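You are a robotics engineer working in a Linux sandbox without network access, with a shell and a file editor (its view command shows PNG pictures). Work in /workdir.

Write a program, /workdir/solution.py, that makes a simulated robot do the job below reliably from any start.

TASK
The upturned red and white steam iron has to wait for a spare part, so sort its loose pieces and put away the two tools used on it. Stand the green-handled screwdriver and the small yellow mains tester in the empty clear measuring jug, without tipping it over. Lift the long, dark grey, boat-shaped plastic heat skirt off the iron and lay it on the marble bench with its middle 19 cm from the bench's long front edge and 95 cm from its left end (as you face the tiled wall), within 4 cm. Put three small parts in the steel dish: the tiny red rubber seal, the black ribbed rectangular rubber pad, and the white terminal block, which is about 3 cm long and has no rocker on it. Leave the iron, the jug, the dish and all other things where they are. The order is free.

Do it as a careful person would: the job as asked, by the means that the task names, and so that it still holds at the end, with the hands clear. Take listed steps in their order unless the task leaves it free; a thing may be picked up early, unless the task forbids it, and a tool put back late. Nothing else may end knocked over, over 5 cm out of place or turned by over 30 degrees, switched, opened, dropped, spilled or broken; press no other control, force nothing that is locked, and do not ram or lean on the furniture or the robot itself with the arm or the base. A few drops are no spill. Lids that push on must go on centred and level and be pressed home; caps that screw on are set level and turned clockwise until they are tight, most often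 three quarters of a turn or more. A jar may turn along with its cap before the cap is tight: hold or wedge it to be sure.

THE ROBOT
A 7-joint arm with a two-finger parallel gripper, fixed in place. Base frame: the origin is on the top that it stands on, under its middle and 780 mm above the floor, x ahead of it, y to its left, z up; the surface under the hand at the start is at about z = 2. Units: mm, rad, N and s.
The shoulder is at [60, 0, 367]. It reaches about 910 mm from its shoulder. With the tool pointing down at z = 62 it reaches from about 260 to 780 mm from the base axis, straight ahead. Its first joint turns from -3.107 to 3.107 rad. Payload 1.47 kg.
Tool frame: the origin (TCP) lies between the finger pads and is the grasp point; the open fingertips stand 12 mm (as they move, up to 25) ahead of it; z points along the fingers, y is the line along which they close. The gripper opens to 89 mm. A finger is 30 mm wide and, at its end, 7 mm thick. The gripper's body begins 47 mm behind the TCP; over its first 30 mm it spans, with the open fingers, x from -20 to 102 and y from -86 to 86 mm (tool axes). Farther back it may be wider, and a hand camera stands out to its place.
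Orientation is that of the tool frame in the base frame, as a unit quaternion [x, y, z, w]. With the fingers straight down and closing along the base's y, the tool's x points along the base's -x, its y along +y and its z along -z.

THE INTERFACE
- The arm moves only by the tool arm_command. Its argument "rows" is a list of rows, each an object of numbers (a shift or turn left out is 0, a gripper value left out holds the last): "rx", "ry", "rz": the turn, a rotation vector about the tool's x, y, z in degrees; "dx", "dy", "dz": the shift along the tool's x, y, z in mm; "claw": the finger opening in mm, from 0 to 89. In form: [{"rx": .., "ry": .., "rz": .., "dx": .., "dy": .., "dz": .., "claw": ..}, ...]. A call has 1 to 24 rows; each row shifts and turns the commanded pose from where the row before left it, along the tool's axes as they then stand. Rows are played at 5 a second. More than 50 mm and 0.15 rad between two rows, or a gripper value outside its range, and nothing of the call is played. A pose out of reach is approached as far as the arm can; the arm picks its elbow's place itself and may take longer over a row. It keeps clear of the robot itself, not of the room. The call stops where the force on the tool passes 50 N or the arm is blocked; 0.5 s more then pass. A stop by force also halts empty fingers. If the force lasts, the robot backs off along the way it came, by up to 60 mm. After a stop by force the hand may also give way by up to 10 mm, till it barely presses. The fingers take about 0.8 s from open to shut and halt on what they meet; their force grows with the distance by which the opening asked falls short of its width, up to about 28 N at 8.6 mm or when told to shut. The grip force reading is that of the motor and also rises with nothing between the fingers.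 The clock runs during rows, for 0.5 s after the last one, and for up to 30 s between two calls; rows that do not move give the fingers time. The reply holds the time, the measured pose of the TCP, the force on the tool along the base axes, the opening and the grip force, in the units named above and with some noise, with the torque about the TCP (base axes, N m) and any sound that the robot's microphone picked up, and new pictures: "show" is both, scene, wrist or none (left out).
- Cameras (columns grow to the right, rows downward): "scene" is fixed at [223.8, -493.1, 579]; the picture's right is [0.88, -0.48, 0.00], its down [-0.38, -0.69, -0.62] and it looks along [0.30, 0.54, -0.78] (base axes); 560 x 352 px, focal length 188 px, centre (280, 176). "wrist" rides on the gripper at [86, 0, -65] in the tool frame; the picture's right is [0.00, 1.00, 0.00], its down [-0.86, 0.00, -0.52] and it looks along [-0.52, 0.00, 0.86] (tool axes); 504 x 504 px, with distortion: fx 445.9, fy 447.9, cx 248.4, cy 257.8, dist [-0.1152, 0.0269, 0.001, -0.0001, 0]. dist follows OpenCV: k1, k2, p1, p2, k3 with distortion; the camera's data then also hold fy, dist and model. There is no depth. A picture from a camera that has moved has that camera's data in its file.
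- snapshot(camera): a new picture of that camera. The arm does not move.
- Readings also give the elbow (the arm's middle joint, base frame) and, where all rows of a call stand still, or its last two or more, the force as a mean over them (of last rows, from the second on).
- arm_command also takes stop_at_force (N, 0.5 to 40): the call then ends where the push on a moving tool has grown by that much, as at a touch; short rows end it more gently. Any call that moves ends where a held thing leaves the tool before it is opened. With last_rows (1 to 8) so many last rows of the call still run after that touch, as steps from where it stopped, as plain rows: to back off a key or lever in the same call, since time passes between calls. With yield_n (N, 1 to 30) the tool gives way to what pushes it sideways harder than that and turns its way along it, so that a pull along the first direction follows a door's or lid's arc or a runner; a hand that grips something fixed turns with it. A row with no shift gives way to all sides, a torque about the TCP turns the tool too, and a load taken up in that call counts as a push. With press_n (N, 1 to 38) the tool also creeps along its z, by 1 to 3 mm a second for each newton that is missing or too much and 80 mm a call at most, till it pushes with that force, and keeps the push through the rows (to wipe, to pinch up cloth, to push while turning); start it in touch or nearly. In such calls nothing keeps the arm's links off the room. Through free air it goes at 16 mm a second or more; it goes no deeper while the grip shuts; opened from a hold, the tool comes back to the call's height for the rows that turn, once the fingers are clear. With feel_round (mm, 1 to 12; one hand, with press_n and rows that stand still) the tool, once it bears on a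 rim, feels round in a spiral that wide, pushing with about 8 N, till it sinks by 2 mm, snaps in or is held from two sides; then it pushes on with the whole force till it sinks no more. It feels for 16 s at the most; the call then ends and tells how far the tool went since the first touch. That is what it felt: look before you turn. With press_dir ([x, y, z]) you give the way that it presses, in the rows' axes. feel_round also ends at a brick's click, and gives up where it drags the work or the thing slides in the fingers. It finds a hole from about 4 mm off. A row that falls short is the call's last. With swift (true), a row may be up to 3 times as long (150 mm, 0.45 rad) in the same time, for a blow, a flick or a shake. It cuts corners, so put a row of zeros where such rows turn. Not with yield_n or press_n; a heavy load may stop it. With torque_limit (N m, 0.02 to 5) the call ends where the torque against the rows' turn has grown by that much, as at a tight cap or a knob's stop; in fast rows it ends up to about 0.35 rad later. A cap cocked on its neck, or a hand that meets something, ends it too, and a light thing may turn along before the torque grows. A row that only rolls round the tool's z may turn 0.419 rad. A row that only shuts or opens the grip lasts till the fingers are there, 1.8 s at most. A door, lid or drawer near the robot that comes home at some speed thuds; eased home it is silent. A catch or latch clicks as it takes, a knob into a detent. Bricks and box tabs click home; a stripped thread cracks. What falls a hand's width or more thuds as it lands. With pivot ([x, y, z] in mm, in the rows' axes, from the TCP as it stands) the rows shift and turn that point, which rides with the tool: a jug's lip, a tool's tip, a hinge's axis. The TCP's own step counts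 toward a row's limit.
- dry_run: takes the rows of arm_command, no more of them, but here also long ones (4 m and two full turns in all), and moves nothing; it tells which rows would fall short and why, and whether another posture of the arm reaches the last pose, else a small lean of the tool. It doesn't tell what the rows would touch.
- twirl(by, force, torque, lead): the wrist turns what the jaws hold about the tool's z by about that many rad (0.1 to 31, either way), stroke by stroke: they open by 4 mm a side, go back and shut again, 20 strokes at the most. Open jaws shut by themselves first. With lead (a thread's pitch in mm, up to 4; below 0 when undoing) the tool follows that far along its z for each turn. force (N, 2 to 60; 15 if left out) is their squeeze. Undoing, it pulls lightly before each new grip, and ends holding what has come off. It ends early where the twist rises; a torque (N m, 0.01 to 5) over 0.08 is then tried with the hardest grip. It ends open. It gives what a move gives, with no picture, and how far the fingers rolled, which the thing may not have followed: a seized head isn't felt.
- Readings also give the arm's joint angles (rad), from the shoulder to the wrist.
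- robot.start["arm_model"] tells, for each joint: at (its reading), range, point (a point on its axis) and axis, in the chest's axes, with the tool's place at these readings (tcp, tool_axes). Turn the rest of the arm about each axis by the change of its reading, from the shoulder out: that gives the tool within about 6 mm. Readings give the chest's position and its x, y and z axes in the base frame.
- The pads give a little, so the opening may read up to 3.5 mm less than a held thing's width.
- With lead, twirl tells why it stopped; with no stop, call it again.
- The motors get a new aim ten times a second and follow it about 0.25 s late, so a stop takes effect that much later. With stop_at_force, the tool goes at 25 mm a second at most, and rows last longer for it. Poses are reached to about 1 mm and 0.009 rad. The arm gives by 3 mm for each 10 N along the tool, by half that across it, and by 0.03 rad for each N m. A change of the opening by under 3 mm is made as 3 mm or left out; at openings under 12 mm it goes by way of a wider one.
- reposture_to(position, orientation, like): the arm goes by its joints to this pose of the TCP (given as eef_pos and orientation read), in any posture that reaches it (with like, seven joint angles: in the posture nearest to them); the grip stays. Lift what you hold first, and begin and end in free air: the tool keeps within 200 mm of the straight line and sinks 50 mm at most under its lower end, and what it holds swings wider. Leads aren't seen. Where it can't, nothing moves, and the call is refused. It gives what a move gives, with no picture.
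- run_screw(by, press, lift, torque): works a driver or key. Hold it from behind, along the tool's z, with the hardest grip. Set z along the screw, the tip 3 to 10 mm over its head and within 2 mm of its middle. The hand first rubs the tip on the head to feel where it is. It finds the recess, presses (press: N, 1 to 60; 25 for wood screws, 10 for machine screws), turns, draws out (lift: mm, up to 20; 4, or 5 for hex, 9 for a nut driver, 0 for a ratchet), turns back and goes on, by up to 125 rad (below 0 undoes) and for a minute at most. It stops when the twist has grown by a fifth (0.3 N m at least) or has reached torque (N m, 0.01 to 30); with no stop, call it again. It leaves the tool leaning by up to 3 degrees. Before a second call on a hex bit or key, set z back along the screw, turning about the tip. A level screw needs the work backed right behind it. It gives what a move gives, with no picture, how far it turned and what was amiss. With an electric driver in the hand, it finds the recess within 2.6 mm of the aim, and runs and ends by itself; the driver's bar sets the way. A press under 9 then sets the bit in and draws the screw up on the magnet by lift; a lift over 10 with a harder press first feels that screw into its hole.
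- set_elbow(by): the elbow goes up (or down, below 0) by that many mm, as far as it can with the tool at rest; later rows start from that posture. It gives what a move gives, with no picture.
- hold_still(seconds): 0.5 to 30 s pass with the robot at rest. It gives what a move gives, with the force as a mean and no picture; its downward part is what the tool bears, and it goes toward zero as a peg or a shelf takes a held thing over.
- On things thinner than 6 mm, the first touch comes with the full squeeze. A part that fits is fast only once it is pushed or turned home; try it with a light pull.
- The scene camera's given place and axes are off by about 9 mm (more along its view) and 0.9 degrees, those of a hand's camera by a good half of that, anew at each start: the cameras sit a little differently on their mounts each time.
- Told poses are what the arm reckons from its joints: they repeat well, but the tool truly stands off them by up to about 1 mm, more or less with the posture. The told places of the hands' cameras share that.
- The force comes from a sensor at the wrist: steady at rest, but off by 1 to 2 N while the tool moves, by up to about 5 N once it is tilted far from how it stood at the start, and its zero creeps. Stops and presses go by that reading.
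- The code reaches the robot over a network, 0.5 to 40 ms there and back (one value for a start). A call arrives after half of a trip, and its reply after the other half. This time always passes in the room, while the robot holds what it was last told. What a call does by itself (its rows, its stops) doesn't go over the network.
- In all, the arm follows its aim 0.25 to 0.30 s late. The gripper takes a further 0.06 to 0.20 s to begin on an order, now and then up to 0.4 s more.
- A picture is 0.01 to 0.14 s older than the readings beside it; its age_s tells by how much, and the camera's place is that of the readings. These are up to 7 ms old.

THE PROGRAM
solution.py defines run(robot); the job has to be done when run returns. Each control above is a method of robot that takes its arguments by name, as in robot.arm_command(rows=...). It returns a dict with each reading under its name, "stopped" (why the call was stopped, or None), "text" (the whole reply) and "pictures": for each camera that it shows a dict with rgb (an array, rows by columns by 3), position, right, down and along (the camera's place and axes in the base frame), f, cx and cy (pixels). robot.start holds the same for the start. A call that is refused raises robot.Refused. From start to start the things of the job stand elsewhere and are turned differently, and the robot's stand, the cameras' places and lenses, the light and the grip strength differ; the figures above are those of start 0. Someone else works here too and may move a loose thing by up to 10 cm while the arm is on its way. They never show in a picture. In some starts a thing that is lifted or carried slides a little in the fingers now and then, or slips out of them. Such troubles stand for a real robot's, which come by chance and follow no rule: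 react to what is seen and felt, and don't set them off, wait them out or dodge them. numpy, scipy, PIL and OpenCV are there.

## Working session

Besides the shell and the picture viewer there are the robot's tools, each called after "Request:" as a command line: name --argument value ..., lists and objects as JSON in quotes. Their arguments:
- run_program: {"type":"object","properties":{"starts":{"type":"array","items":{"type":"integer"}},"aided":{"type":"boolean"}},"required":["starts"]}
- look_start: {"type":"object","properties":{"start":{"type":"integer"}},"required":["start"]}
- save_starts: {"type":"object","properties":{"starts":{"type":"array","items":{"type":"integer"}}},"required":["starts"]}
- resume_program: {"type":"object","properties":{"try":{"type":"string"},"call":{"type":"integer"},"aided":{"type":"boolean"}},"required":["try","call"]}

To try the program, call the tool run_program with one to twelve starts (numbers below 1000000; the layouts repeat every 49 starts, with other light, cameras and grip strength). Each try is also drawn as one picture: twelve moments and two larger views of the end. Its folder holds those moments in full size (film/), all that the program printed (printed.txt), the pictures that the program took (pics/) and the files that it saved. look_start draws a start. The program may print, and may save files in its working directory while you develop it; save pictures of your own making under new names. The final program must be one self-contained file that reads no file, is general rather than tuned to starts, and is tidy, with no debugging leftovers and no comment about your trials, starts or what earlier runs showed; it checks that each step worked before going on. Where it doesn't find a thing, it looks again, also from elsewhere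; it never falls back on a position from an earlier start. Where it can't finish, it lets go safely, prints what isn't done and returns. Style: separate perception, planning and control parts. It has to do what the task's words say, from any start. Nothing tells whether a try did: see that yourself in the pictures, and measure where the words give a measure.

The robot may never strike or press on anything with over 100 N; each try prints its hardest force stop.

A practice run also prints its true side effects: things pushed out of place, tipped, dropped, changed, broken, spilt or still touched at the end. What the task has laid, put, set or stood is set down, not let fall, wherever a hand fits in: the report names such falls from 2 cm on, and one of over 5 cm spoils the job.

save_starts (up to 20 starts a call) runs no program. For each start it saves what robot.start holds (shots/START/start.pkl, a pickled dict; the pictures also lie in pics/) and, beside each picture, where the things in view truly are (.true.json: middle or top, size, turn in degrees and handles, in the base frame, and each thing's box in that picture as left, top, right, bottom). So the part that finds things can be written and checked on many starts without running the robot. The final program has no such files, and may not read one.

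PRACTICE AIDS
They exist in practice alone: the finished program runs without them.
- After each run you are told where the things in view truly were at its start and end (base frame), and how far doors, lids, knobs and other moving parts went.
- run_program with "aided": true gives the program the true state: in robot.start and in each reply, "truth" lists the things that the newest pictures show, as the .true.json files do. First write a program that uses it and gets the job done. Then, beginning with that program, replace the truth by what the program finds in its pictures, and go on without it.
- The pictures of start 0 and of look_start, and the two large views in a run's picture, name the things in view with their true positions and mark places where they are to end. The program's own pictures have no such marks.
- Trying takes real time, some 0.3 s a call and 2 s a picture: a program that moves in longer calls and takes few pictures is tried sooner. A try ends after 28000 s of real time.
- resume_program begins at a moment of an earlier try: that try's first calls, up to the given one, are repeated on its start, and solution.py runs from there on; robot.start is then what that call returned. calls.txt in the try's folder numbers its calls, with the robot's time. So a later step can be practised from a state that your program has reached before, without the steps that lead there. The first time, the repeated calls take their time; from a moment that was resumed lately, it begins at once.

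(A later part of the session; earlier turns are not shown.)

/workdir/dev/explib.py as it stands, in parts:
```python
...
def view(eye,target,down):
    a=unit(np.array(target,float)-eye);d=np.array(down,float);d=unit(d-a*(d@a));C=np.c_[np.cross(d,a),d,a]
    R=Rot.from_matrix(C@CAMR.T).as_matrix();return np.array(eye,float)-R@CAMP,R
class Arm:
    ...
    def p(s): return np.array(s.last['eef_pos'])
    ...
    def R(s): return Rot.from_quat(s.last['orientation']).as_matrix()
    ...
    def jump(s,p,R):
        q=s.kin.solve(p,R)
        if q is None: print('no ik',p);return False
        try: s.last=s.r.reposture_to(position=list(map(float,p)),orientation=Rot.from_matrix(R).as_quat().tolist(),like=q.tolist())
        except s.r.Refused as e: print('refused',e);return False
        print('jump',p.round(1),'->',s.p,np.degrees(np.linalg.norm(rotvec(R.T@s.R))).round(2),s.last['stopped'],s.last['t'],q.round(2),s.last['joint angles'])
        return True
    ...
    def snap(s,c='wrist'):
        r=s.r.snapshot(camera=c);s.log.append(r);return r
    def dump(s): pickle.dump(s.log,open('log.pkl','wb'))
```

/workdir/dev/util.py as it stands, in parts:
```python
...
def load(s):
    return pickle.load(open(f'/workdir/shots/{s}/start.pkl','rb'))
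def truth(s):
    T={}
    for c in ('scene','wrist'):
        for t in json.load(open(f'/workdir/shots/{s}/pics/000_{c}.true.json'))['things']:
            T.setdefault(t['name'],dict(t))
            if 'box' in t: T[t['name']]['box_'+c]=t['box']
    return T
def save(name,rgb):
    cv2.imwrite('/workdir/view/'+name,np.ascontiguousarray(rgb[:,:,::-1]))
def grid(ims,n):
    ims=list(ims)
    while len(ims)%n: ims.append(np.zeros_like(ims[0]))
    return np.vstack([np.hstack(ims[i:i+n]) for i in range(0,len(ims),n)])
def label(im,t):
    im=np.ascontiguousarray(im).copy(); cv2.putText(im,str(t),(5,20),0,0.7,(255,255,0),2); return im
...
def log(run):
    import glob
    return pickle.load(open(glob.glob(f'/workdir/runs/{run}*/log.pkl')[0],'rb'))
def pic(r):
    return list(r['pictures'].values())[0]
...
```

View /workdir/view/a.png

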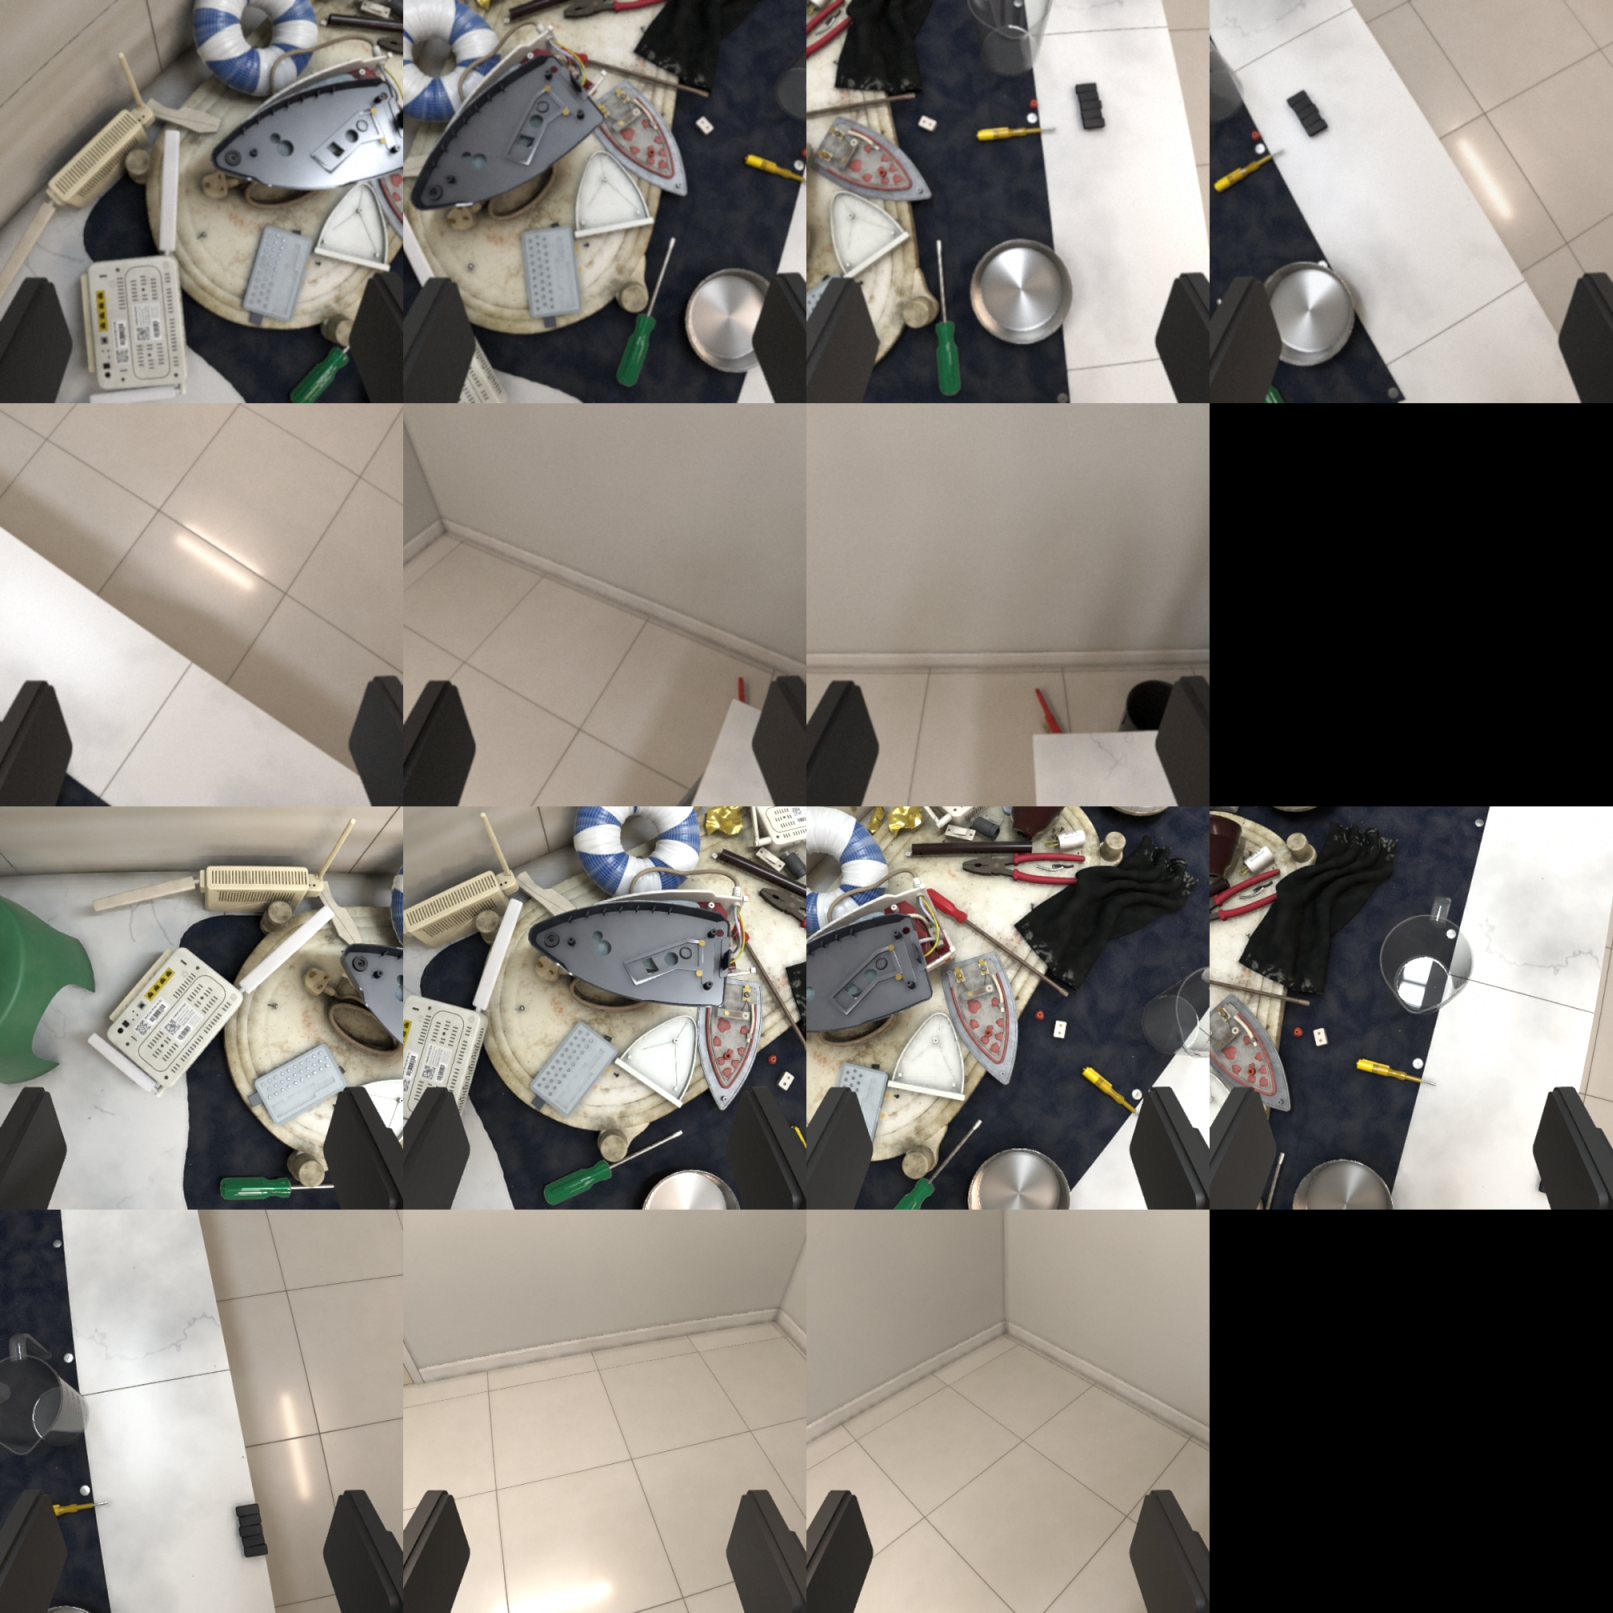

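View /workdir/view/c.png

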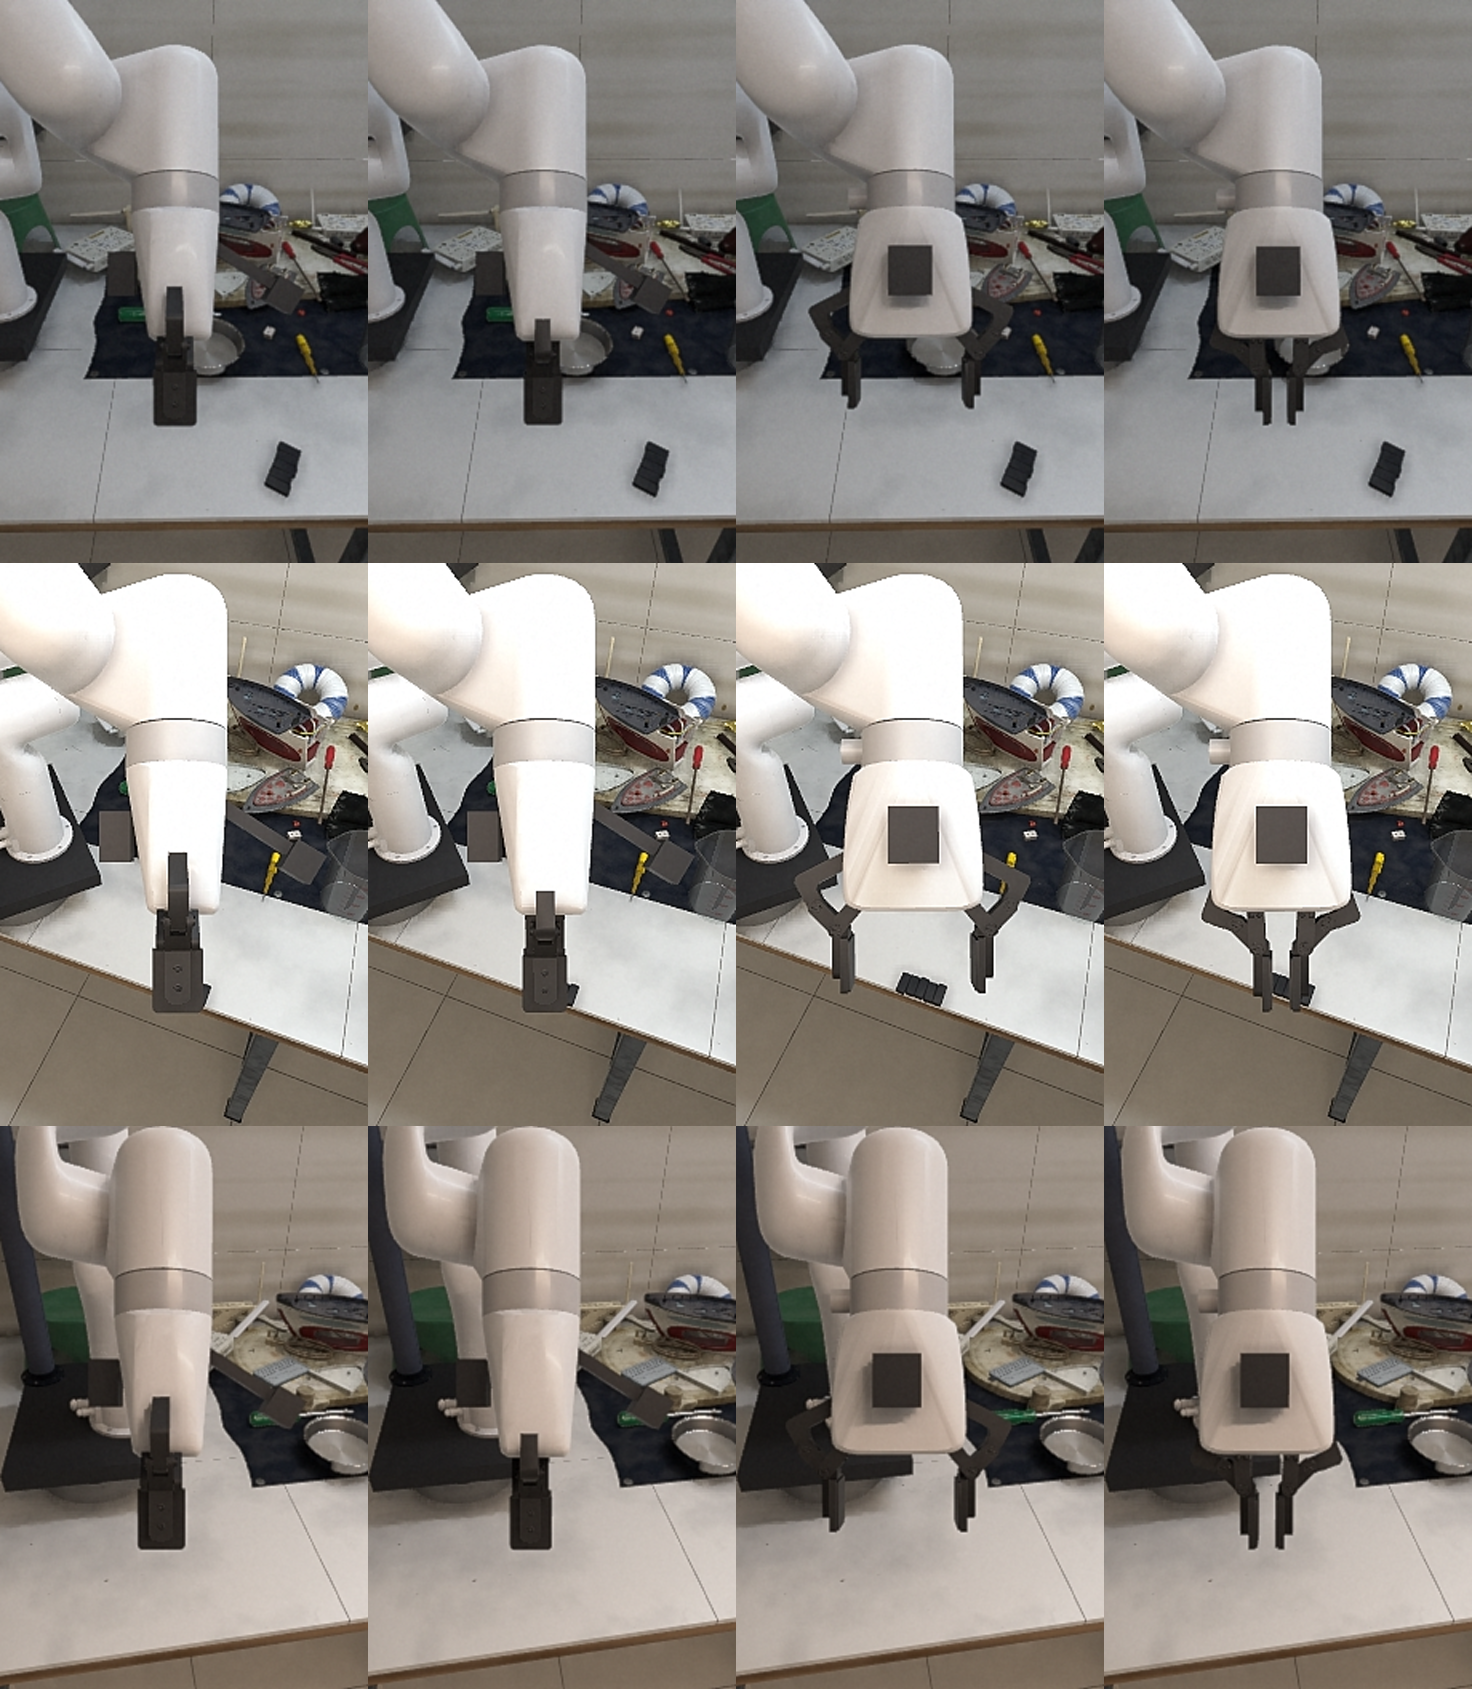

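```bash
cd /workdir/dev; mkdir -p parts; cat > parts/00_head.py <<'E'
"""Tidy up round the upturned steam iron.

The seal, the terminal block and the rubber pad go into the steel dish, the two tools are
stood in the measuring jug, and the heat skirt is laid at a measured place on the bench.

Parts: geometry helpers, perception, planning, control, and the job that ties them together.
Units are mm, rad and N in the robot's base frame, where the bench top is z = 0.
"""
import itertools
from dataclasses import dataclass, field, replace

import cv2
import numpy as np
from scipy import ndimage, optimize
from scipy.spatial.transform import Rotation

# ======================================================================================
# Geometry helpers
# ======================================================================================

UP = np.array([0.0, 0.0, 1.0])
DEG = np.pi / 180


def unit(v):
    v = np.asarray(v, float)
    return v / np.linalg.norm(v, axis=-1, keepdims=True)


def turn(rotvec):
    return cv2.Rodrigues(np.asarray(rotvec, float))[0]


def rotvec_of(matrix):
    return Rotation.from_matrix(matrix).as_rotvec()


def heading(angle):
    return np.array([np.cos(angle), np.sin(angle), 0.0])


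def bearing(v):
    return float(np.arctan2(v[1], v[0]))


def at_height(p, z):
    return np.array([p[0], p[1], z], float)


def flat_distance(a, b):
    return float(np.hypot(a[0] - b[0], a[1] - b[1]))


def wrap(angle, period=2 * np.pi):
    return (angle + period / 2) % period - period / 2


def frame_from(z, x):
    """Axes (as columns) with the given z, and an x as near to the given one as can be."""
    z = unit(z)
    x = unit(x - z * np.dot(x, z))
    return np.column_stack([x, np.cross(z, x), z])


@dataclass
class Pose:
    p: np.ndarray
    R: np.ndarray

    def __call__(self, points):
        return np.asarray(points, float) @ self.R.T + self.p

    def __mul__(self, other):
        return Pose(self(other.p), self.R @ other.R)

    def inverse(self):
        return Pose(-self.R.T @ self.p, self.R.T)

    def shifted(self, by):
        return Pose(self.p + by, self.R)

    def toward(self, other, share):
        step = rotvec_of(self.R.T @ other.R) * share
        return Pose(self.p + (other.p - self.p) * share, self.R @ turn(step))

    def angle_to(self, other):
        return float(np.linalg.norm(rotvec_of(self.R.T @ other.R)))


E
cat > parts/10_camera.py <<'E'
# ======================================================================================
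# Perception: cameras
# ======================================================================================

class Mount:
    """How the hand camera truly sits, found from features matched between its pictures."""

    def __init__(self):
        self.error = np.zeros(6)
        self.offset = Pose(np.zeros(3), np.eye(3))
        self.seen = []
        self.matches = []
        self.sift = cv2.SIFT_create(900, contrastThreshold=0.02)

    def learn(self, view):
        grey = cv2.cvtColor(view.rgb, cv2.COLOR_RGB2GRAY)
        keys, words = self.sift.detectAndCompute(grey, view.clear.astype(np.uint8))
        if len(keys) < 20:
            return
        rays = view.own_rays([k.pt for k in keys])
        for other, other_rays, other_words in self.seen:
            if np.linalg.norm(view.told.p - other.told.p) < 30:
                continue
            pairs = [(a.queryIdx, a.trainIdx)
                     for a, b in cv2.BFMatcher().knnMatch(words, other_words, k=2)
                     if a.distance < 0.75 * b.distance]
            if len(pairs) >= 8:
                i, j = np.array(pairs).T
                miss = self._ray_miss(self.offset, view, rays[i], other, other_rays[j])
                good = np.flatnonzero(np.abs(miss) < 12)[:120]
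                if len(good) >= 8:
                    self.matches.append((view, rays[i[good]], other, other_rays[j[good]]))
        self.seen.append((view, rays, words))
        if self.matches:
            self._solve()

    @staticmethod
    def _ray_miss(offset, one, one_rays, two, two_rays):
        """By how many pixels matched rays fail to meet."""
        a, b = one.told * offset, two.told * offset
        u, v, base = one_rays @ a.R.T, two_rays @ b.R.T, unit(b.p - a.p)
        bu, bv = np.cross(base, u), np.cross(base, v)
        return one.K[0, 0] * (bu * v).sum(1) / np.sqrt((bu ** 2 + bv ** 2).sum(1))

    def _solve(self):
        spread = np.array([4.0] * 3 + [0.007] * 3)

        def residuals(x, scale):
            offset = Pose(x[:3] * spread[:3], turn(x[3:] * spread[3:]))
            out = [x]
            for match in self.matches:
                miss = self._ray_miss(offset, *match) / scale
                weight = np.sqrt(8 / (8 + len(miss)))
                out.append(2 * scale * weight * np.sign(miss) * np.sqrt(np.log1p(miss ** 2)))
            return np.concatenate(out)

        x = self.error / spread
        for scale in (4.0, 1.0):
            x = optimize.least_squares(residuals, x, args=(scale,), max_nfev=15).x
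        self.error = x * spread
        self.offset = Pose(self.error[:3], turn(self.error[3:]))


class View:
    """One picture with its camera model."""

    def __init__(self, picture, mount=None, opening=89.0):
        self.rgb = np.ascontiguousarray(picture["rgb"])
        axes = np.column_stack([picture["right"], picture["down"], picture["along"]])
        self.told = Pose(np.array(picture["position"], float), Rotation.from_matrix(axes).as_matrix())
        self.K = np.array([[picture["f"], 0, picture["cx"]],
                           [0, picture.get("fy", picture["f"]), picture["cy"]], [0, 0, 1.0]])
        self.dist = np.array(picture.get("dist", np.zeros(5)), float)
        self.mount = mount
        self.clear = np.ones(self.rgb.shape[:2], bool)
        if mount is not None:
            self._hide_fingers(opening)

    def _hide_fingers(self, opening):
        hidden = np.zeros(self.clear.shape, np.uint8)
        tip = fingertip_reach(opening) + 4
        for side in (-1, 1):
            corners = [(x, side * (opening / 2 + y), z) for x in (-20, 20)
                       for y, z in ((-5, tip), (12, tip), (19, tip - 14), (-5, -25), (45, -25))]
            pixels = self._pixels(HAND_CAMERA.inverse()(corners), limit=np.inf)
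            cv2.fillConvexPoly(hidden, cv2.convexHull(pixels.round().astype(np.int32)), 1)
        self.clear = hidden == 0

    @property
    def pose(self):
        return self.told * self.mount.offset if self.mount else self.told

    def _pixels(self, local, limit=1.2):
        depth = np.maximum(local[..., 2], 1e-3)
        x, y = local[..., 0] / depth, local[..., 1] / depth
        r2 = x * x + y * y
        k1, k2, p1, p2, _ = self.dist
        near = np.minimum(r2, 1.2)
        bend = 1 + near * (k1 + near * k2)
        u = self.K[0, 0] * (x * bend + 2 * p1 * x * y + p2 * (r2 + 2 * x * x)) + self.K[0, 2]
        v = self.K[1, 1] * (y * bend + 2 * p2 * x * y + p1 * (r2 + 2 * y * y)) + self.K[1, 2]
        lost = (local[..., 2] < 1) | (r2 > (limit if self.mount else np.inf))
        return np.where(lost[..., None], -1e4, np.stack([u, v], -1))

    def project(self, points):
        return self._pixels(self.pose.inverse()(points))

    def shows(self, points, border=3):
        """Which of the points lie in the picture and not behind a finger."""
        u, v = np.moveaxis(self.project(points), -1, 0)
        rows, cols = self.clear.shape
        inside = (u >= border) & (u < cols - border) & (v >= border) & (v < rows - border)
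        return inside & self.clear[np.clip(v, 0, rows - 1).astype(int), np.clip(u, 0, cols - 1).astype(int)]

    def own_rays(self, pixels):
        pixels = np.asarray(pixels, np.float64).reshape(-1, 1, 2)
        flat = cv2.undistortPoints(pixels, self.K, self.dist).reshape(-1, 2)
        return unit(np.column_stack([flat, np.ones(len(flat))]))

    def rays(self, pixels):
        return self.own_rays(pixels) @ self.pose.R.T

    def on_plane(self, pixels, z):
        """Where the pixels' rays meet the level plane at height z."""
        rays, eye = self.rays(pixels), self.pose.p
        return eye + rays * ((z - eye[2]) / np.minimum(rays[:, 2:], -1e-3))

    def sample(self, image, points):
        pixels = self.project(points).astype(np.float32)
        flat = pixels.ndim == 2
        values = cv2.remap(image, pixels[None] if flat else pixels, None, cv2.INTER_LINEAR,
                           borderMode=cv2.BORDER_REPLICATE)
        return values[0] if flat else values


def meeting_point(eyes, rays):
    """The point nearest to all rays, and the most by which it misses one."""
    across = [np.eye(3) - np.outer(r, r) for r in rays]
    point = np.linalg.lstsq(sum(across), sum(a @ e for a, e in zip(across, eyes)), rcond=None)[0]
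    return point, max(np.linalg.norm(a @ (point - e)) for a, e in zip(across, eyes))


E
cat > parts/05_models.py <<'E'
# ======================================================================================
# The hand and the things of the job, as shapes in their own frames
# ======================================================================================

HAND_CAMERA = Pose(np.array([86.0, 0.0, -65.0]), frame_from([-0.516, 0, 0.8566], [0, 1.0, 0]))


def fingertip_reach(opening):
    """How far the fingertips stand ahead of the TCP; they swing forward as they close."""
    return float(np.interp(opening, [0, 15, 30, 45, 60, 75, 89], [25, 25, 24.3, 22.8, 20.4, 16.8, 12]))


E
cat > t_cal.py <<'E'
from util import *
import sys,time,glob
for f in sorted(glob.glob('parts/[01]*.py')): exec(open(f).read())
for run,idx in [('005',range(7))]+[(f'006_start{s}',range(5)) for s in (2,8,16,6)]:
    L=log(run);s=1 if run=='005' else int(run.split('start')[1])
    m=Mount();t=time.time();V=[View(load(s)['pictures']['wrist'],m)]+[View(pic(L[i]),m) for i in idx]
    for v in V:
        m.learn(v)
    miss=np.concatenate([m._ray_miss(m.offset,*x) for x in m.matches]);miss0=np.concatenate([m._ray_miss(Pose(np.zeros(3),np.eye(3)),*x) for x in m.matches])
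    print(run,m.error[:3].round(1),(m.error[3:]/DEG).round(2),len(m.matches),len(miss),np.median(abs(miss)).round(2),np.median(abs(miss0)).round(2),round(time.time()-t,1))
    T=truth(s);c=np.array(T['red steam seal']['centre'])
    for v in V:
        if v.shows(c[None])[0]:
            u=v.project(c[None])[0];im=v.rgb.astype(float);M=(im[...,0]>1.7*im[...,1])&(im[...,0]>60)
            ys,xs=np.nonzero(M);k=np.hypot(xs-u[0],ys-u[1])<18
            if k.sum()>10:
                px=[[xs[k].mean(),ys[k].mean()]];e=v.on_plane(px,6)[0]-c;o=m.offset;m.offset=Pose(np.zeros(3),np.eye(3));e0=v.on_plane(px,6)[0]-c;m.offset=o
                print('    ',e[:2].round(1),e0[:2].round(1))
v=V[1];im=v.rgb.copy();im[~v.clear]//=2;im[~v.clear,0]+=80;save('a.png',im)
E
python3 t_cal.py
```

```text
005 [-1.5 -0.5 -2.5] [-0.48 -0.52  0.03] 6 170 0.42 3.54 0.9
     [5.  2.6] [ 8.9 -1.7]
     [ 1.4 -3.7] [  4.6 -11.8]
006_start2 [-2.6 -2.3 -0.6] [-0.29 -0.04  0.11] 11 414 0.27 1.78 0.6
     [ 2.  -3.4] [ 0.8 -0.4]
     [ 0.2 -4. ] [ 2.1 -6.3]
     [-0.5 -1.4] [-0.3 -4.3]
006_start8 [ 1.  -1.6 -1.1] [ 0.09 -0.13  0.17] 8 466 0.3 0.93 0.6
     [0.2 0.2] [2.7 0.2]
     [2.4 3. ] [0.9 2.2]
     [2.5 1.5] [0.1 1.5]
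     [ 2.8 -0.4] [-0.2  0.2]
006_start16 [ 1.8 -0.4  0. ] [-0.26  0.3   0.02] 6 343 0.26 2.86 0.5
     [-1.5  0.1] [-3.6 -4.8]
     [0.9 3.7] [-0.9  8.7]
     [2.6 1.4] [2.9 6.7]
006_start6 [-3.7  3.9  2. ] [-0.07 -0.28  0.66] 7 219 0.38 3.04 0.6
     [ 3.8 -0.9] [-3.5  7.3]
     [2.8 0.3] [ 8.6 -5.2]
     [4.2 0.9] [ 3.5 -4.2]
```

```bash
cd /workdir/dev; cat > e3.py <<'E'
def run(robot):
    a=Arm(robot);T={t['name']:t for t in robot.start['truth']}
    sk=np.array([648,175,161.]);jug=np.array([569,-321,80.])
    for off,dn in [([0,0,290],[-1,0,0]),([0,0,300],[0,1,0]),([0,0,300],[0,-1,0]),([-170,0,220],[-1,0,-1]),([0,-220,160],[0,-1,-1]),([130,0,230],[-1,0,0]),([-60,130,240],[-1,0,0]),([-220,-60,110],[0,0,-1]),([100,-120,220],[-1,0,0])]:
        if a.jump(*view(sk+off,sk,dn)): a.snap()
    for off,dn in [([0,0,330],[-1,1,0]),([-150,150,240],[0,0,-1]),([-150,-150,200],[0,0,-1]),([60,60,330],[-1,0,0]),([-120,-240,70],[0,0,-1])]:
        if a.jump(*view(jug+off,jug,dn)): a.snap()
    for t,off,dn in [([463,-209,0],[0,0,260],[-1,0.3,0]),([363,90,0],[100,20,330],[-1,0,0]),([590,-115,0],[0,0,200],[-1,0,0]),([329,-42,20],[100,0,300],[-1,0,0])]:
        t=np.array(t,float)
        if a.jump(*view(t+off,t,dn)): a.snap()
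    a.dump()
E
cat explib.py e3.py > ../solution.py
```

```text
(no output)
```

Request:
run_program --starts '[8]' --aided true

```text
start 8: the program ran to its end; ended at 45 s after 31 calls; force stops 0; side effects: none; picture: runs/007_start8/film.png
truly, at the start (base frame, mm): green screwdriver middle [363.0, 90.0, 17.0], turned 45.0 degrees; measuring jug middle [579.0, -331.0, 75.0], turned -45.0 degrees; yellow mains tester middle [463.0, -209.0, 9.0], turned -45.0 degrees; iron heat skirt middle [648.0, 175.0, 161.0], turned 102.0 degrees; bench front strip top [323.0, -313.0, 0.0], turned -45.0 degrees; red steam seal middle [602.0, -102.0, 6.0], turned 162.0 degrees; steel parts dish middle [329.0, -42.0, 23.0], turned 51.0 degrees; black ribbed rubber pad middle [204.0, -351.0, 6.0], turned -44.0 degrees; terminal block middle [576.0, -131.0, 8.0], turned -16.0 degrees; skirt's live contact middle [686.0, 92.0, 153.0], slid to -0.0 (shut 0.0, open 2.0); iron soleplate middle [599.0, -15.0, 35.0], turned -168.0 degrees; steel terminal screw middle [679.0, -18.0, 43.0], turned to 0.0 degrees (shut 0.0, open 1080.0); iron heel cover middle [555.0, 70.0, 34.0], turned -67.0 degrees; brass terminal screw middle [671.0, 21.0, 43.0], turned to 360.0 degrees (shut 0.0, open 1080.0); steam iron housing middle [684.0, 166.0, 87.0], turned 111.0 degrees
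truly, at the end (base frame, mm): green screwdriver middle [363.0, 90.0, 17.0], turned 45.0 degrees; measuring jug middle [579.0, -331.0, 75.0], turned -45.0 degrees; yellow mains tester middle [463.0, -209.0, 9.0], turned -45.0 degrees; iron heat skirt middle [656.0, 166.0, 161.0], turned 103.0 degrees; bench front strip top [323.0, -313.0, 0.0], turned -45.0 degrees; steel parts dish middle [329.0, -42.0, 23.0], turned 51.0 degrees; black ribbed rubber pad middle [204.0, -351.0, 6.0], turned -44.0 degrees; terminal block middle [576.0, -131.0, 8.0], turned -16.0 degrees; iron heel cover middle [555.0, 70.0, 34.0], turned -67.0 degrees; bit case lid middle [480.0, 197.0, 39.0], turned to -0.0 degrees (shut 0.0, open 165.0); iron soleplate middle [599.0, -15.0, 35.0], turned -168.0 degrees; screwdriver bit case middle [472.0, 201.0, 30.0], turned -18.0 degrees; steam iron housing middle [684.0, 166.0, 87.0], turned 111.0 degrees; braided iron cord middle [665.0, 179.0, 45.0]
truly, parts that move: skirt's live contact slides from 0 (shut) to 2 (open) mm: -0 at the start, -0 to -0 on the way, -0 at the end; steel terminal screw turns from 0 (shut) to 1080 (open) degrees: 0 at the start, 0 to 0 on the way, 0 at the end; brass terminal screw turns from 0 (shut) to 1080 (open) degrees: 360 at the start, 360 to 360 on the way, 360 at the end; large fibre router back antenna turns from 18 (shut) to 95 (open) degrees: 17.7 at the start, 17.7 to 17.7 on the way, 17.7 at the end; bit case lid turns from 0 (shut) to 165 (open) degrees: -0 at the start, -0 to -0 on the way, -0 at the end; skirt's neutral contact slides from 0 (shut) to 2 (open) mm: -0 at the start, -0 to -0 on the way, -0 at the end; round modem antenna turns from 85 (shut) to 95 (open) degrees: 85.1 at the start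, 85.1 to 85.1 on the way, 85.1 at the end; pliers handle turns from 0 (shut) to 32 (open) degrees: 0 at the start, 0 to 0 on the way, 0 at the end
350.6] 0.44 None 3.1 [ 0.33  0.04  0.01  2.13 -0.38  0.49  0.63] [-0.047, 0.038, 0.391, 2.129, -0.41, 0.492, 0.649]
jump [648.  215.1 360.9] -> [648.1 215.6 361.4] 0.3 None 5.7 [ 0.54  0.94 -0.    0.58 -0.48  1.88  2.03] [0.543, 0.946, 0.002, 0.576, -0.483, 1.881, 2.03]
jump [648.  134.9 360.9] -> [648.1 135.1 360.9] 0.12 None 10.7 [ 0.01  0.41  0.03  1.5   0.56  1.27 -1.71] [-0.024, 0.408, 0.073, 1.496, 0.543, 1.262, -1.702]
jump [507.4 175.  277.3] -> [507.4 174.7 277.7] 0.19 None 14.2 [ 0.71  0.33  0.05  2.69  0.8  -1.13 -0.11] [0.677, 0.33, 0.089, 2.686, 0.808, -1.127, -0.122]
jump [648.   12.3 229.7] -> [648.2  12.5 229.7] 0.18 None 18.2 [-0.43  1.01  0.04  1.3   1.2   1.79 -2.36] [-0.436, 1.014, 0.052, 1.293, 1.19, 1.782, -2.358]
jump [693.8 175.  323.6] -> [694.1 175.5 323.9] 0.19 None 22.0 [ 0.26  0.67  0.01  1.11 -0.02  1.33  0.28] [0.279, 0.675, -0.012, 1.1, 0.002, 1.339, 0.271]
jump [570.3 254.4 307.5] -> [569.7 254.5 307.1] 0.18 None 24.2 [ 0.64  0.19  0.06  2.06 -1.18  0.88  1.3 ] [0.639, 0.192, 0.054, 2.065, -1.18, 0.874, 1.295]
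no ik [498.12180938 134.12412983 191.38719006]
jump [673.6  92.4 312.5] -> [674.1  91.8 312.5] 0.27 None 27.1 [-0.    0.4  -0.    1.66  0.6   0.99 -0.27] [-0.031, 0.4, 0.033, 1.656, 0.588, 0.988, -0.267]
jump [ 540.6 -292.6  309.9] -> [ 540.  -293.1  310.2] 0.25 None 29.0 [-0.56  0.05  0.02  2.24 -0.38  0.34  0.57] [-0.508, 0.051, -0.035, 2.244, -0.37, 0.335, 0.562]
refused it found no way there; nothing moved
jump [ 451.  -439.   182.2] -> [ 451.3 -438.8  182.5] 0.28 None 33.1 [-1.26  1.1   0.03  1.18  1.08  1.75 -2.37] [-1.274, 1.105, 0.054, 1.176, 1.061, 1.74, -2.361]
jump [ 571.9 -277.4  320.1] -> [ 571.8 -277.1  320.5] 0.09 None 35.9 [-0.51  0.13  0.01  2.05  0.05  0.55 -0.57] [-0.494, 0.131, -0.009, 2.053, 0.047, 0.553, -0.571]
no ik [ 487.76658153 -483.46683693   85.91598654]
jump [ 424.6 -197.5  159.9] -> [ 424.6 -196.9  160. ] 0.14 None 38.2 [-0.11  0.18 -0.69  2.74 -0.99 -0.43  0.56] [-0.119, 0.182, -0.675, 2.74, -0.984, -0.422, 0.564]
jump [395.6 104.9 246. ] -> [395.3 105.7 246.4] 0.16 None 40.3 [ 0.34 -0.42  0.01  2.77 -0.24  0.6   0.54] [0.333, -0.424, 0.028, 2.77, -0.236, 0.595, 0.538]
jump [ 549.9 -115.    99.9] -> [ 550.5 -115.4   99.5] 0.12 None 42.8 [-0.92  0.63  0.77  2.44  0.64 -0.4  -1.04] [-0.895, 0.616, 0.731, 2.452, 0.574, -0.387, -0.965]
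jump [359.3 -42.  237.8] -> [358.7 -42.1 238. ] 0.2 None 44.9 [-0.13 -0.64 -0.03  2.94  0.03  0.62 -0.18] [-0.133, -0.639, -0.03, 2.943, 0.031, 0.62, -0.18]
```

```bash
cd /workdir/dev; cat >> util.py <<'E'
def parts(pat='[01]*'):
    import glob
    g={}
    src=''.join(open(f).read() for f in sorted(glob.glob('/workdir/dev/parts/'+pat+'.py')))
    import types,sys
    m=types.ModuleType('sol');sys.modules['sol']=m
    open('/tmp/sol_src.py','w').write(src)
    exec(compile(src,'/tmp/sol_src.py','exec'),m.__dict__)
    return m
def ortho(S,v,pose,xr,yr,res,z=0,ticks=20):
    xs=np.arange(xr[0],xr[1],res);ys=np.arange(yr[1],yr[0],-res);X,Y=np.meshgrid(xs,ys)
    P=pose(np.stack([X,Y,np.full_like(X,z)],-1));im=v.sample(v.rgb,P).copy()
    im=(255*(im/255.)**0.7).astype(np.uint8)
    if ticks:
      for x in range(int(np.ceil(xr[0]/ticks))*ticks,xr[1],ticks):
        for y in range(int(np.ceil(yr[0]/ticks))*ticks,yr[1],ticks):
            cv2.drawMarker(im,(int((x-xr[0])/res),int((yr[1]-y)/res)),(0,255,0) if x and y else (255,255,0),0,5)
    return im
E
python3 -c "
from util import *
S=parts();L=log('007');m=S.Mount();V=[S.View(pic(r),m) for r in L]
for v in V:
    m.learn(v);print(m.error[:3].round(1),(m.error[3:]/S.DEG).round(2),len(m.matches))
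sk=S.Pose(np.array([648,175,148.]),S.turn([0,0,102*S.DEG]))
save('a.png',grid([label(ortho(S,V[i],sk,(-150,150),(-90,90),0.4,3),i) for i in range(8)],2))
"
```

```text
[0. 0. 0.] [0. 0. 0.] 0
[0. 0. 0.] [0. 0. 0.] 0
[0. 0. 0.] [0. 0. 0.] 0
[-0.4 -0.8  0.7] [ 0.04  0.18 -0.02] 2
[ 1.5 -0.3  2.4] [ 0.08 -0.07  0.17] 6
[ 0.   0.6 -1.2] [0.25 0.08 0.02] 10
[ 0.6 -0.2 -3.1] [ 0.14 -0.01  0.07] 15
[ 0.8 -0.2 -3.5] [ 0.15 -0.03  0.04] 20
[ 0.8 -0.2 -3.5] [ 0.15 -0.03  0.04] 20
[ 0.9 -0.2 -3.6] [ 0.16 -0.05  0.05] 21
[ 0.8 -0.2 -3.9] [ 0.16 -0.05  0.05] 23
[ 1.6 -0.  -6.4] [ 0.17 -0.15  0.08] 25
[ 2.  -0.1 -5.2] [ 0.16 -0.19  0.12] 31
[ 1.9 -0.1 -5.2] [ 0.16 -0.19  0.12] 32
[ 1.9 -0.1 -5.2] [ 0.16 -0.19  0.13] 33
```

View /workdir/view/a.png

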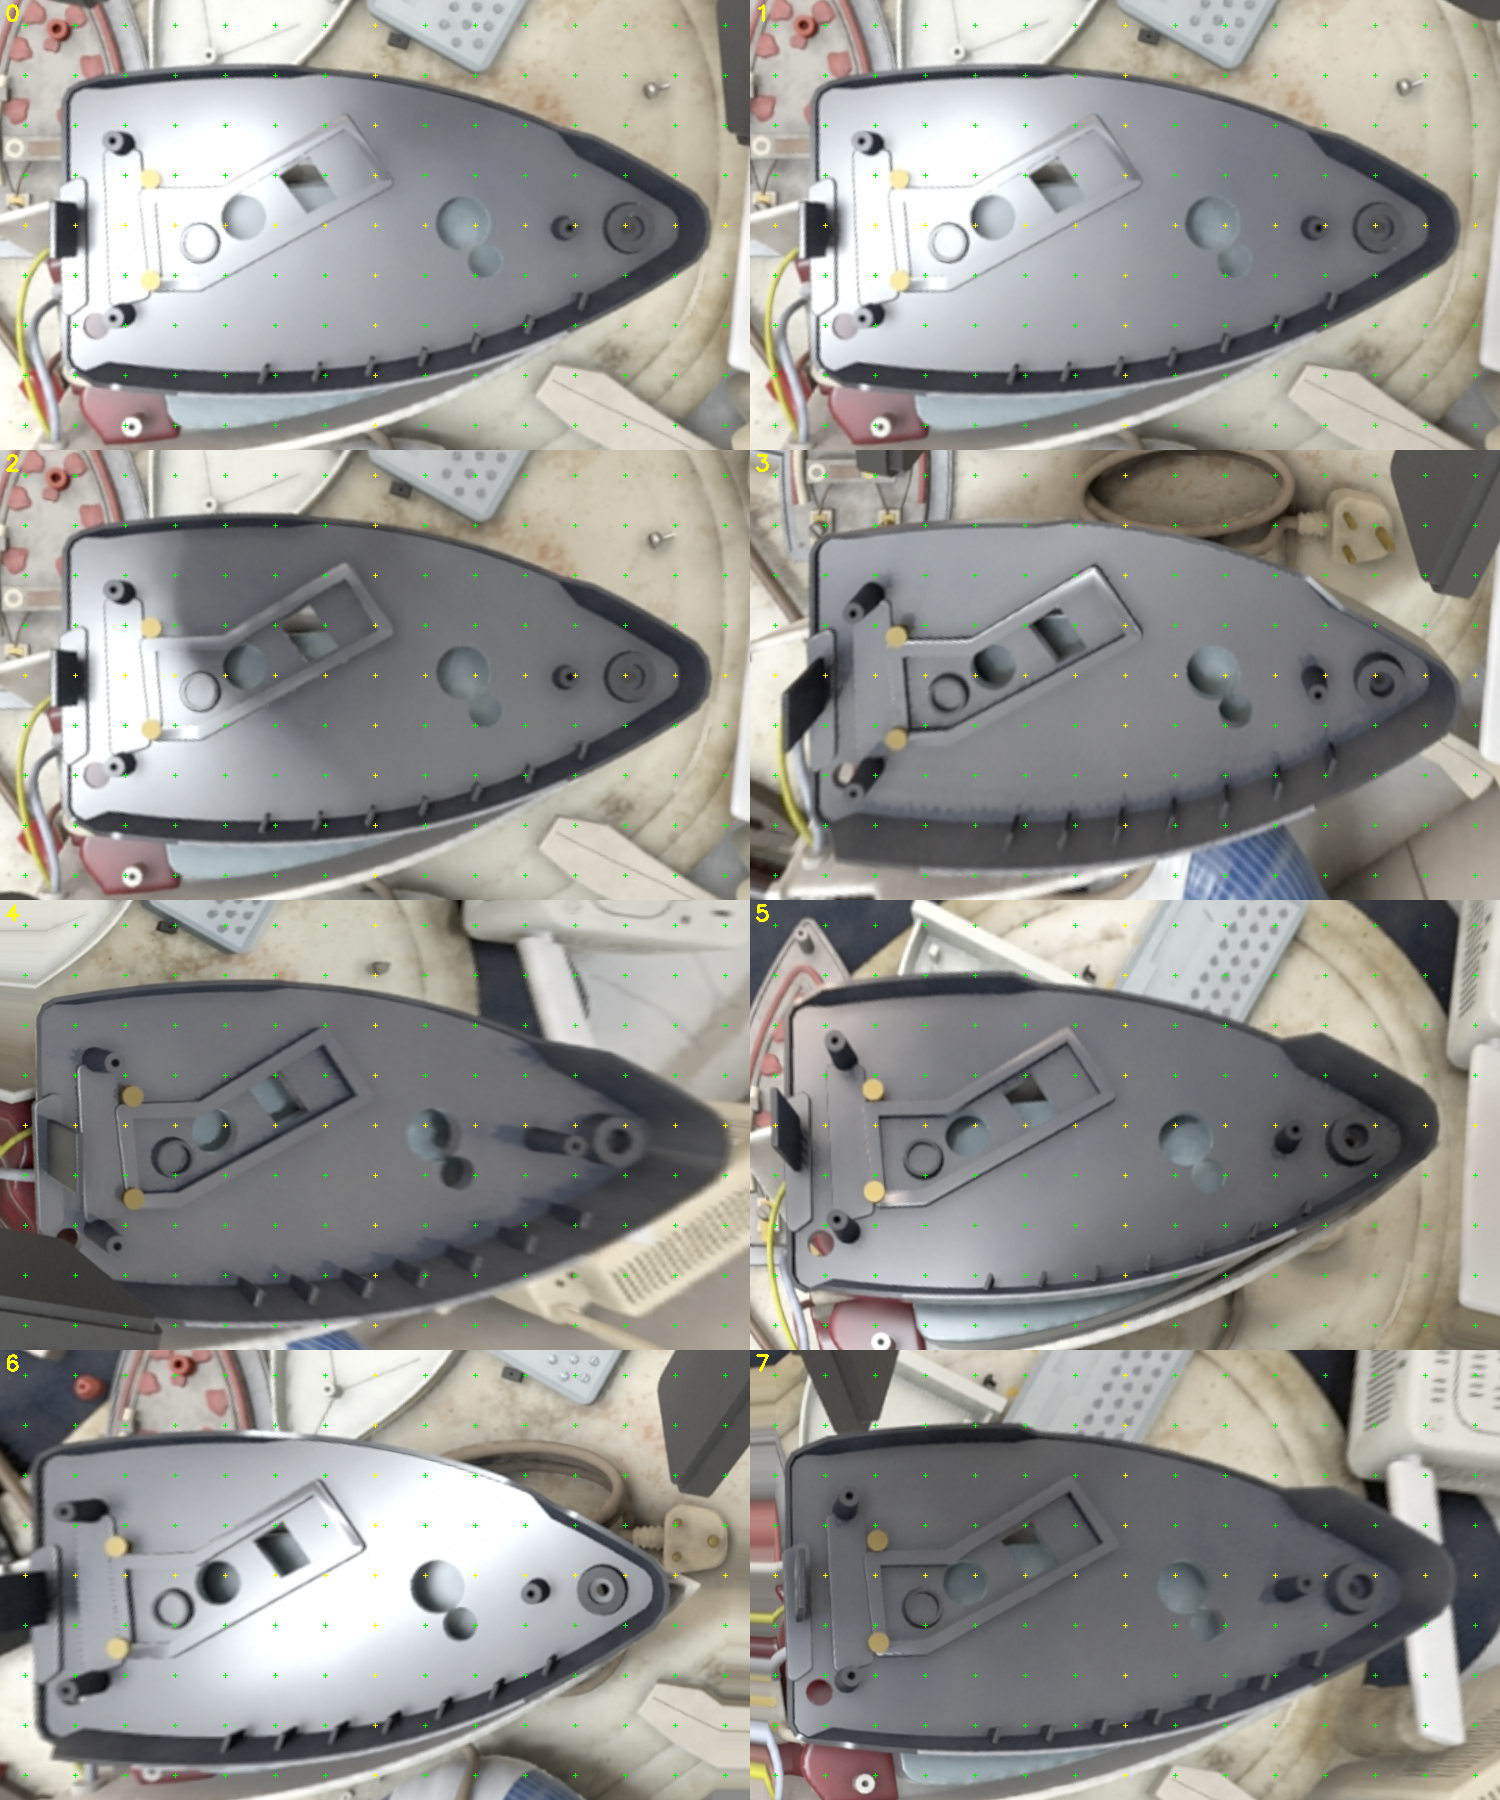

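```bash
cd /workdir/dev; cat > t2.py <<'E'
from util import *
S=parts();L=log('007');m=S.Mount();V=[S.View(pic(r),m) for r in L]
for v in V[4:]+V[:0]: m.learn(v)
print(m.error[:3].round(1),(m.error[3:]/S.DEG).round(2),len(m.matches))
sk=S.Pose(np.array([648,175,148.]),S.turn([0,0,102*S.DEG]))
def P(i,px,py,z=3):
    # pixel in the earlier grid picture -> ray
    ox,oy=(i%2)*750,(i//2)*450
    p=sk([[(px-ox)*.4-150,90-(py-oy)*.4,z]])[0];e=V[i].pose.p;return e,S.unit(p-e)
def tri(name,*a):
    e,r=zip(*[P(*x) for x in a]);p,miss=S.meeting_point(e,r);print(name,sk.inverse()([p])[0].round(1),round(miss,1))
tri('dot1',(0,151,179),(3,896,636));tri('dot2',(0,151,281),(3,896,740))
tri('post1',(0,115,140),(3,853,611));tri('post2',(0,114,318),(3,853,792));tri('post3',(0,569,228),(3,1318,693))
tri('hole',(0,463,224),(3,1213,672));tri('ring',(0,200,242),(3,948,692))
tri('rib',(0,371,376),(3,1117,840));tri('rib',(0,317,380),(3,1062,846))
jug=S.Pose(np.array([579,-331,0.]),S.turn([0,0,-45*S.DEG]))
ims=[ortho(S,V[i],jug,(-110,100),(-80,80),0.45,z) for z in (147,4) for i in (8,9,10)]
save('a.png',grid(ims,3))
t=S.Pose(np.array([463,-209,0.]),S.turn([0,0,(-45-90)*S.DEG]));s=S.Pose(np.array([363,90,0.]),S.turn([0,0,-45*S.DEG]))
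d=S.Pose(np.array([329,-42,0.]),np.eye(3));b=S.Pose(np.array([576,-131,0.]),S.turn([0,0,-16*S.DEG]))
r1=np.hstack([ortho(S,V[11],t,(-75,75),(-20,20),0.2,8.5,10),ortho(S,V[12],s,(-125,125),(-100/3,100/3),1/3,15)[:200,:750]])
r2=np.hstack([ortho(S,V[14],d,(-100,100),(-100,100),0.4,44),ortho(S,V[14],d,(-100,100),(-100,100),0.4,3),ortho(S,V[13],b,(-30,45),(-25,50),0.15,12,10)[:500,:500]])
save('b.png',np.vstack([r1,r2]))
save('c.png',np.vstack([ortho(S,V[i],sk,(-135,135),(-75,75),0.2,z,10) for i,z in ((0,14),)]))
E
python3 t2.py
```

```text
[ 2. -0. -5.] [ 0.16 -0.24  0.13] 15
dot1 [-88.8  18.3   7.2] 0.5
dot2 [-88.5 -21.9   8. ] 0.4
post1 [-100.6   32.9   15.2] 0.7
post2 [-100.7  -35.6   15.3] 0.5
post3 [75.6 -1.2 11. ] 0.1
hole [35.3  0.4  1.9] 0.1
ring [-70.3  -6.7   3.2] 0.4
rib [ -1.8 -59.   10.1] 0.2
rib [-22.9 -60.3  11.1] 0.3Traceback (most recent call last):
  File "/workdir/dev/t2.py", line 21, in <module>
    r1=np.hstack([ortho(S,V[11],t,(-75,75),(-20,20),0.2,8.5,10),ortho(S,V[12],s,(-125,125),(-100/3,100/3),1/3,15)[:200,:750]])
                                                                ~~~~~^^^^^^^^^^^^^^^^^^^^^^^^^^^^^^^^^^^^^^^^^^^^
  File "/workdir/dev/util.py", line 44, in ortho
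    for y in range(int(np.ceil(yr[0]/ticks))*ticks,yr[1],ticks):
             ~~~~~^^^^^^^^^^^^^^^^^^^^^^^^^^^^^^^^^^^^^^^^^^^^^
TypeError: 'float' object cannot be interpreted as an integer
```

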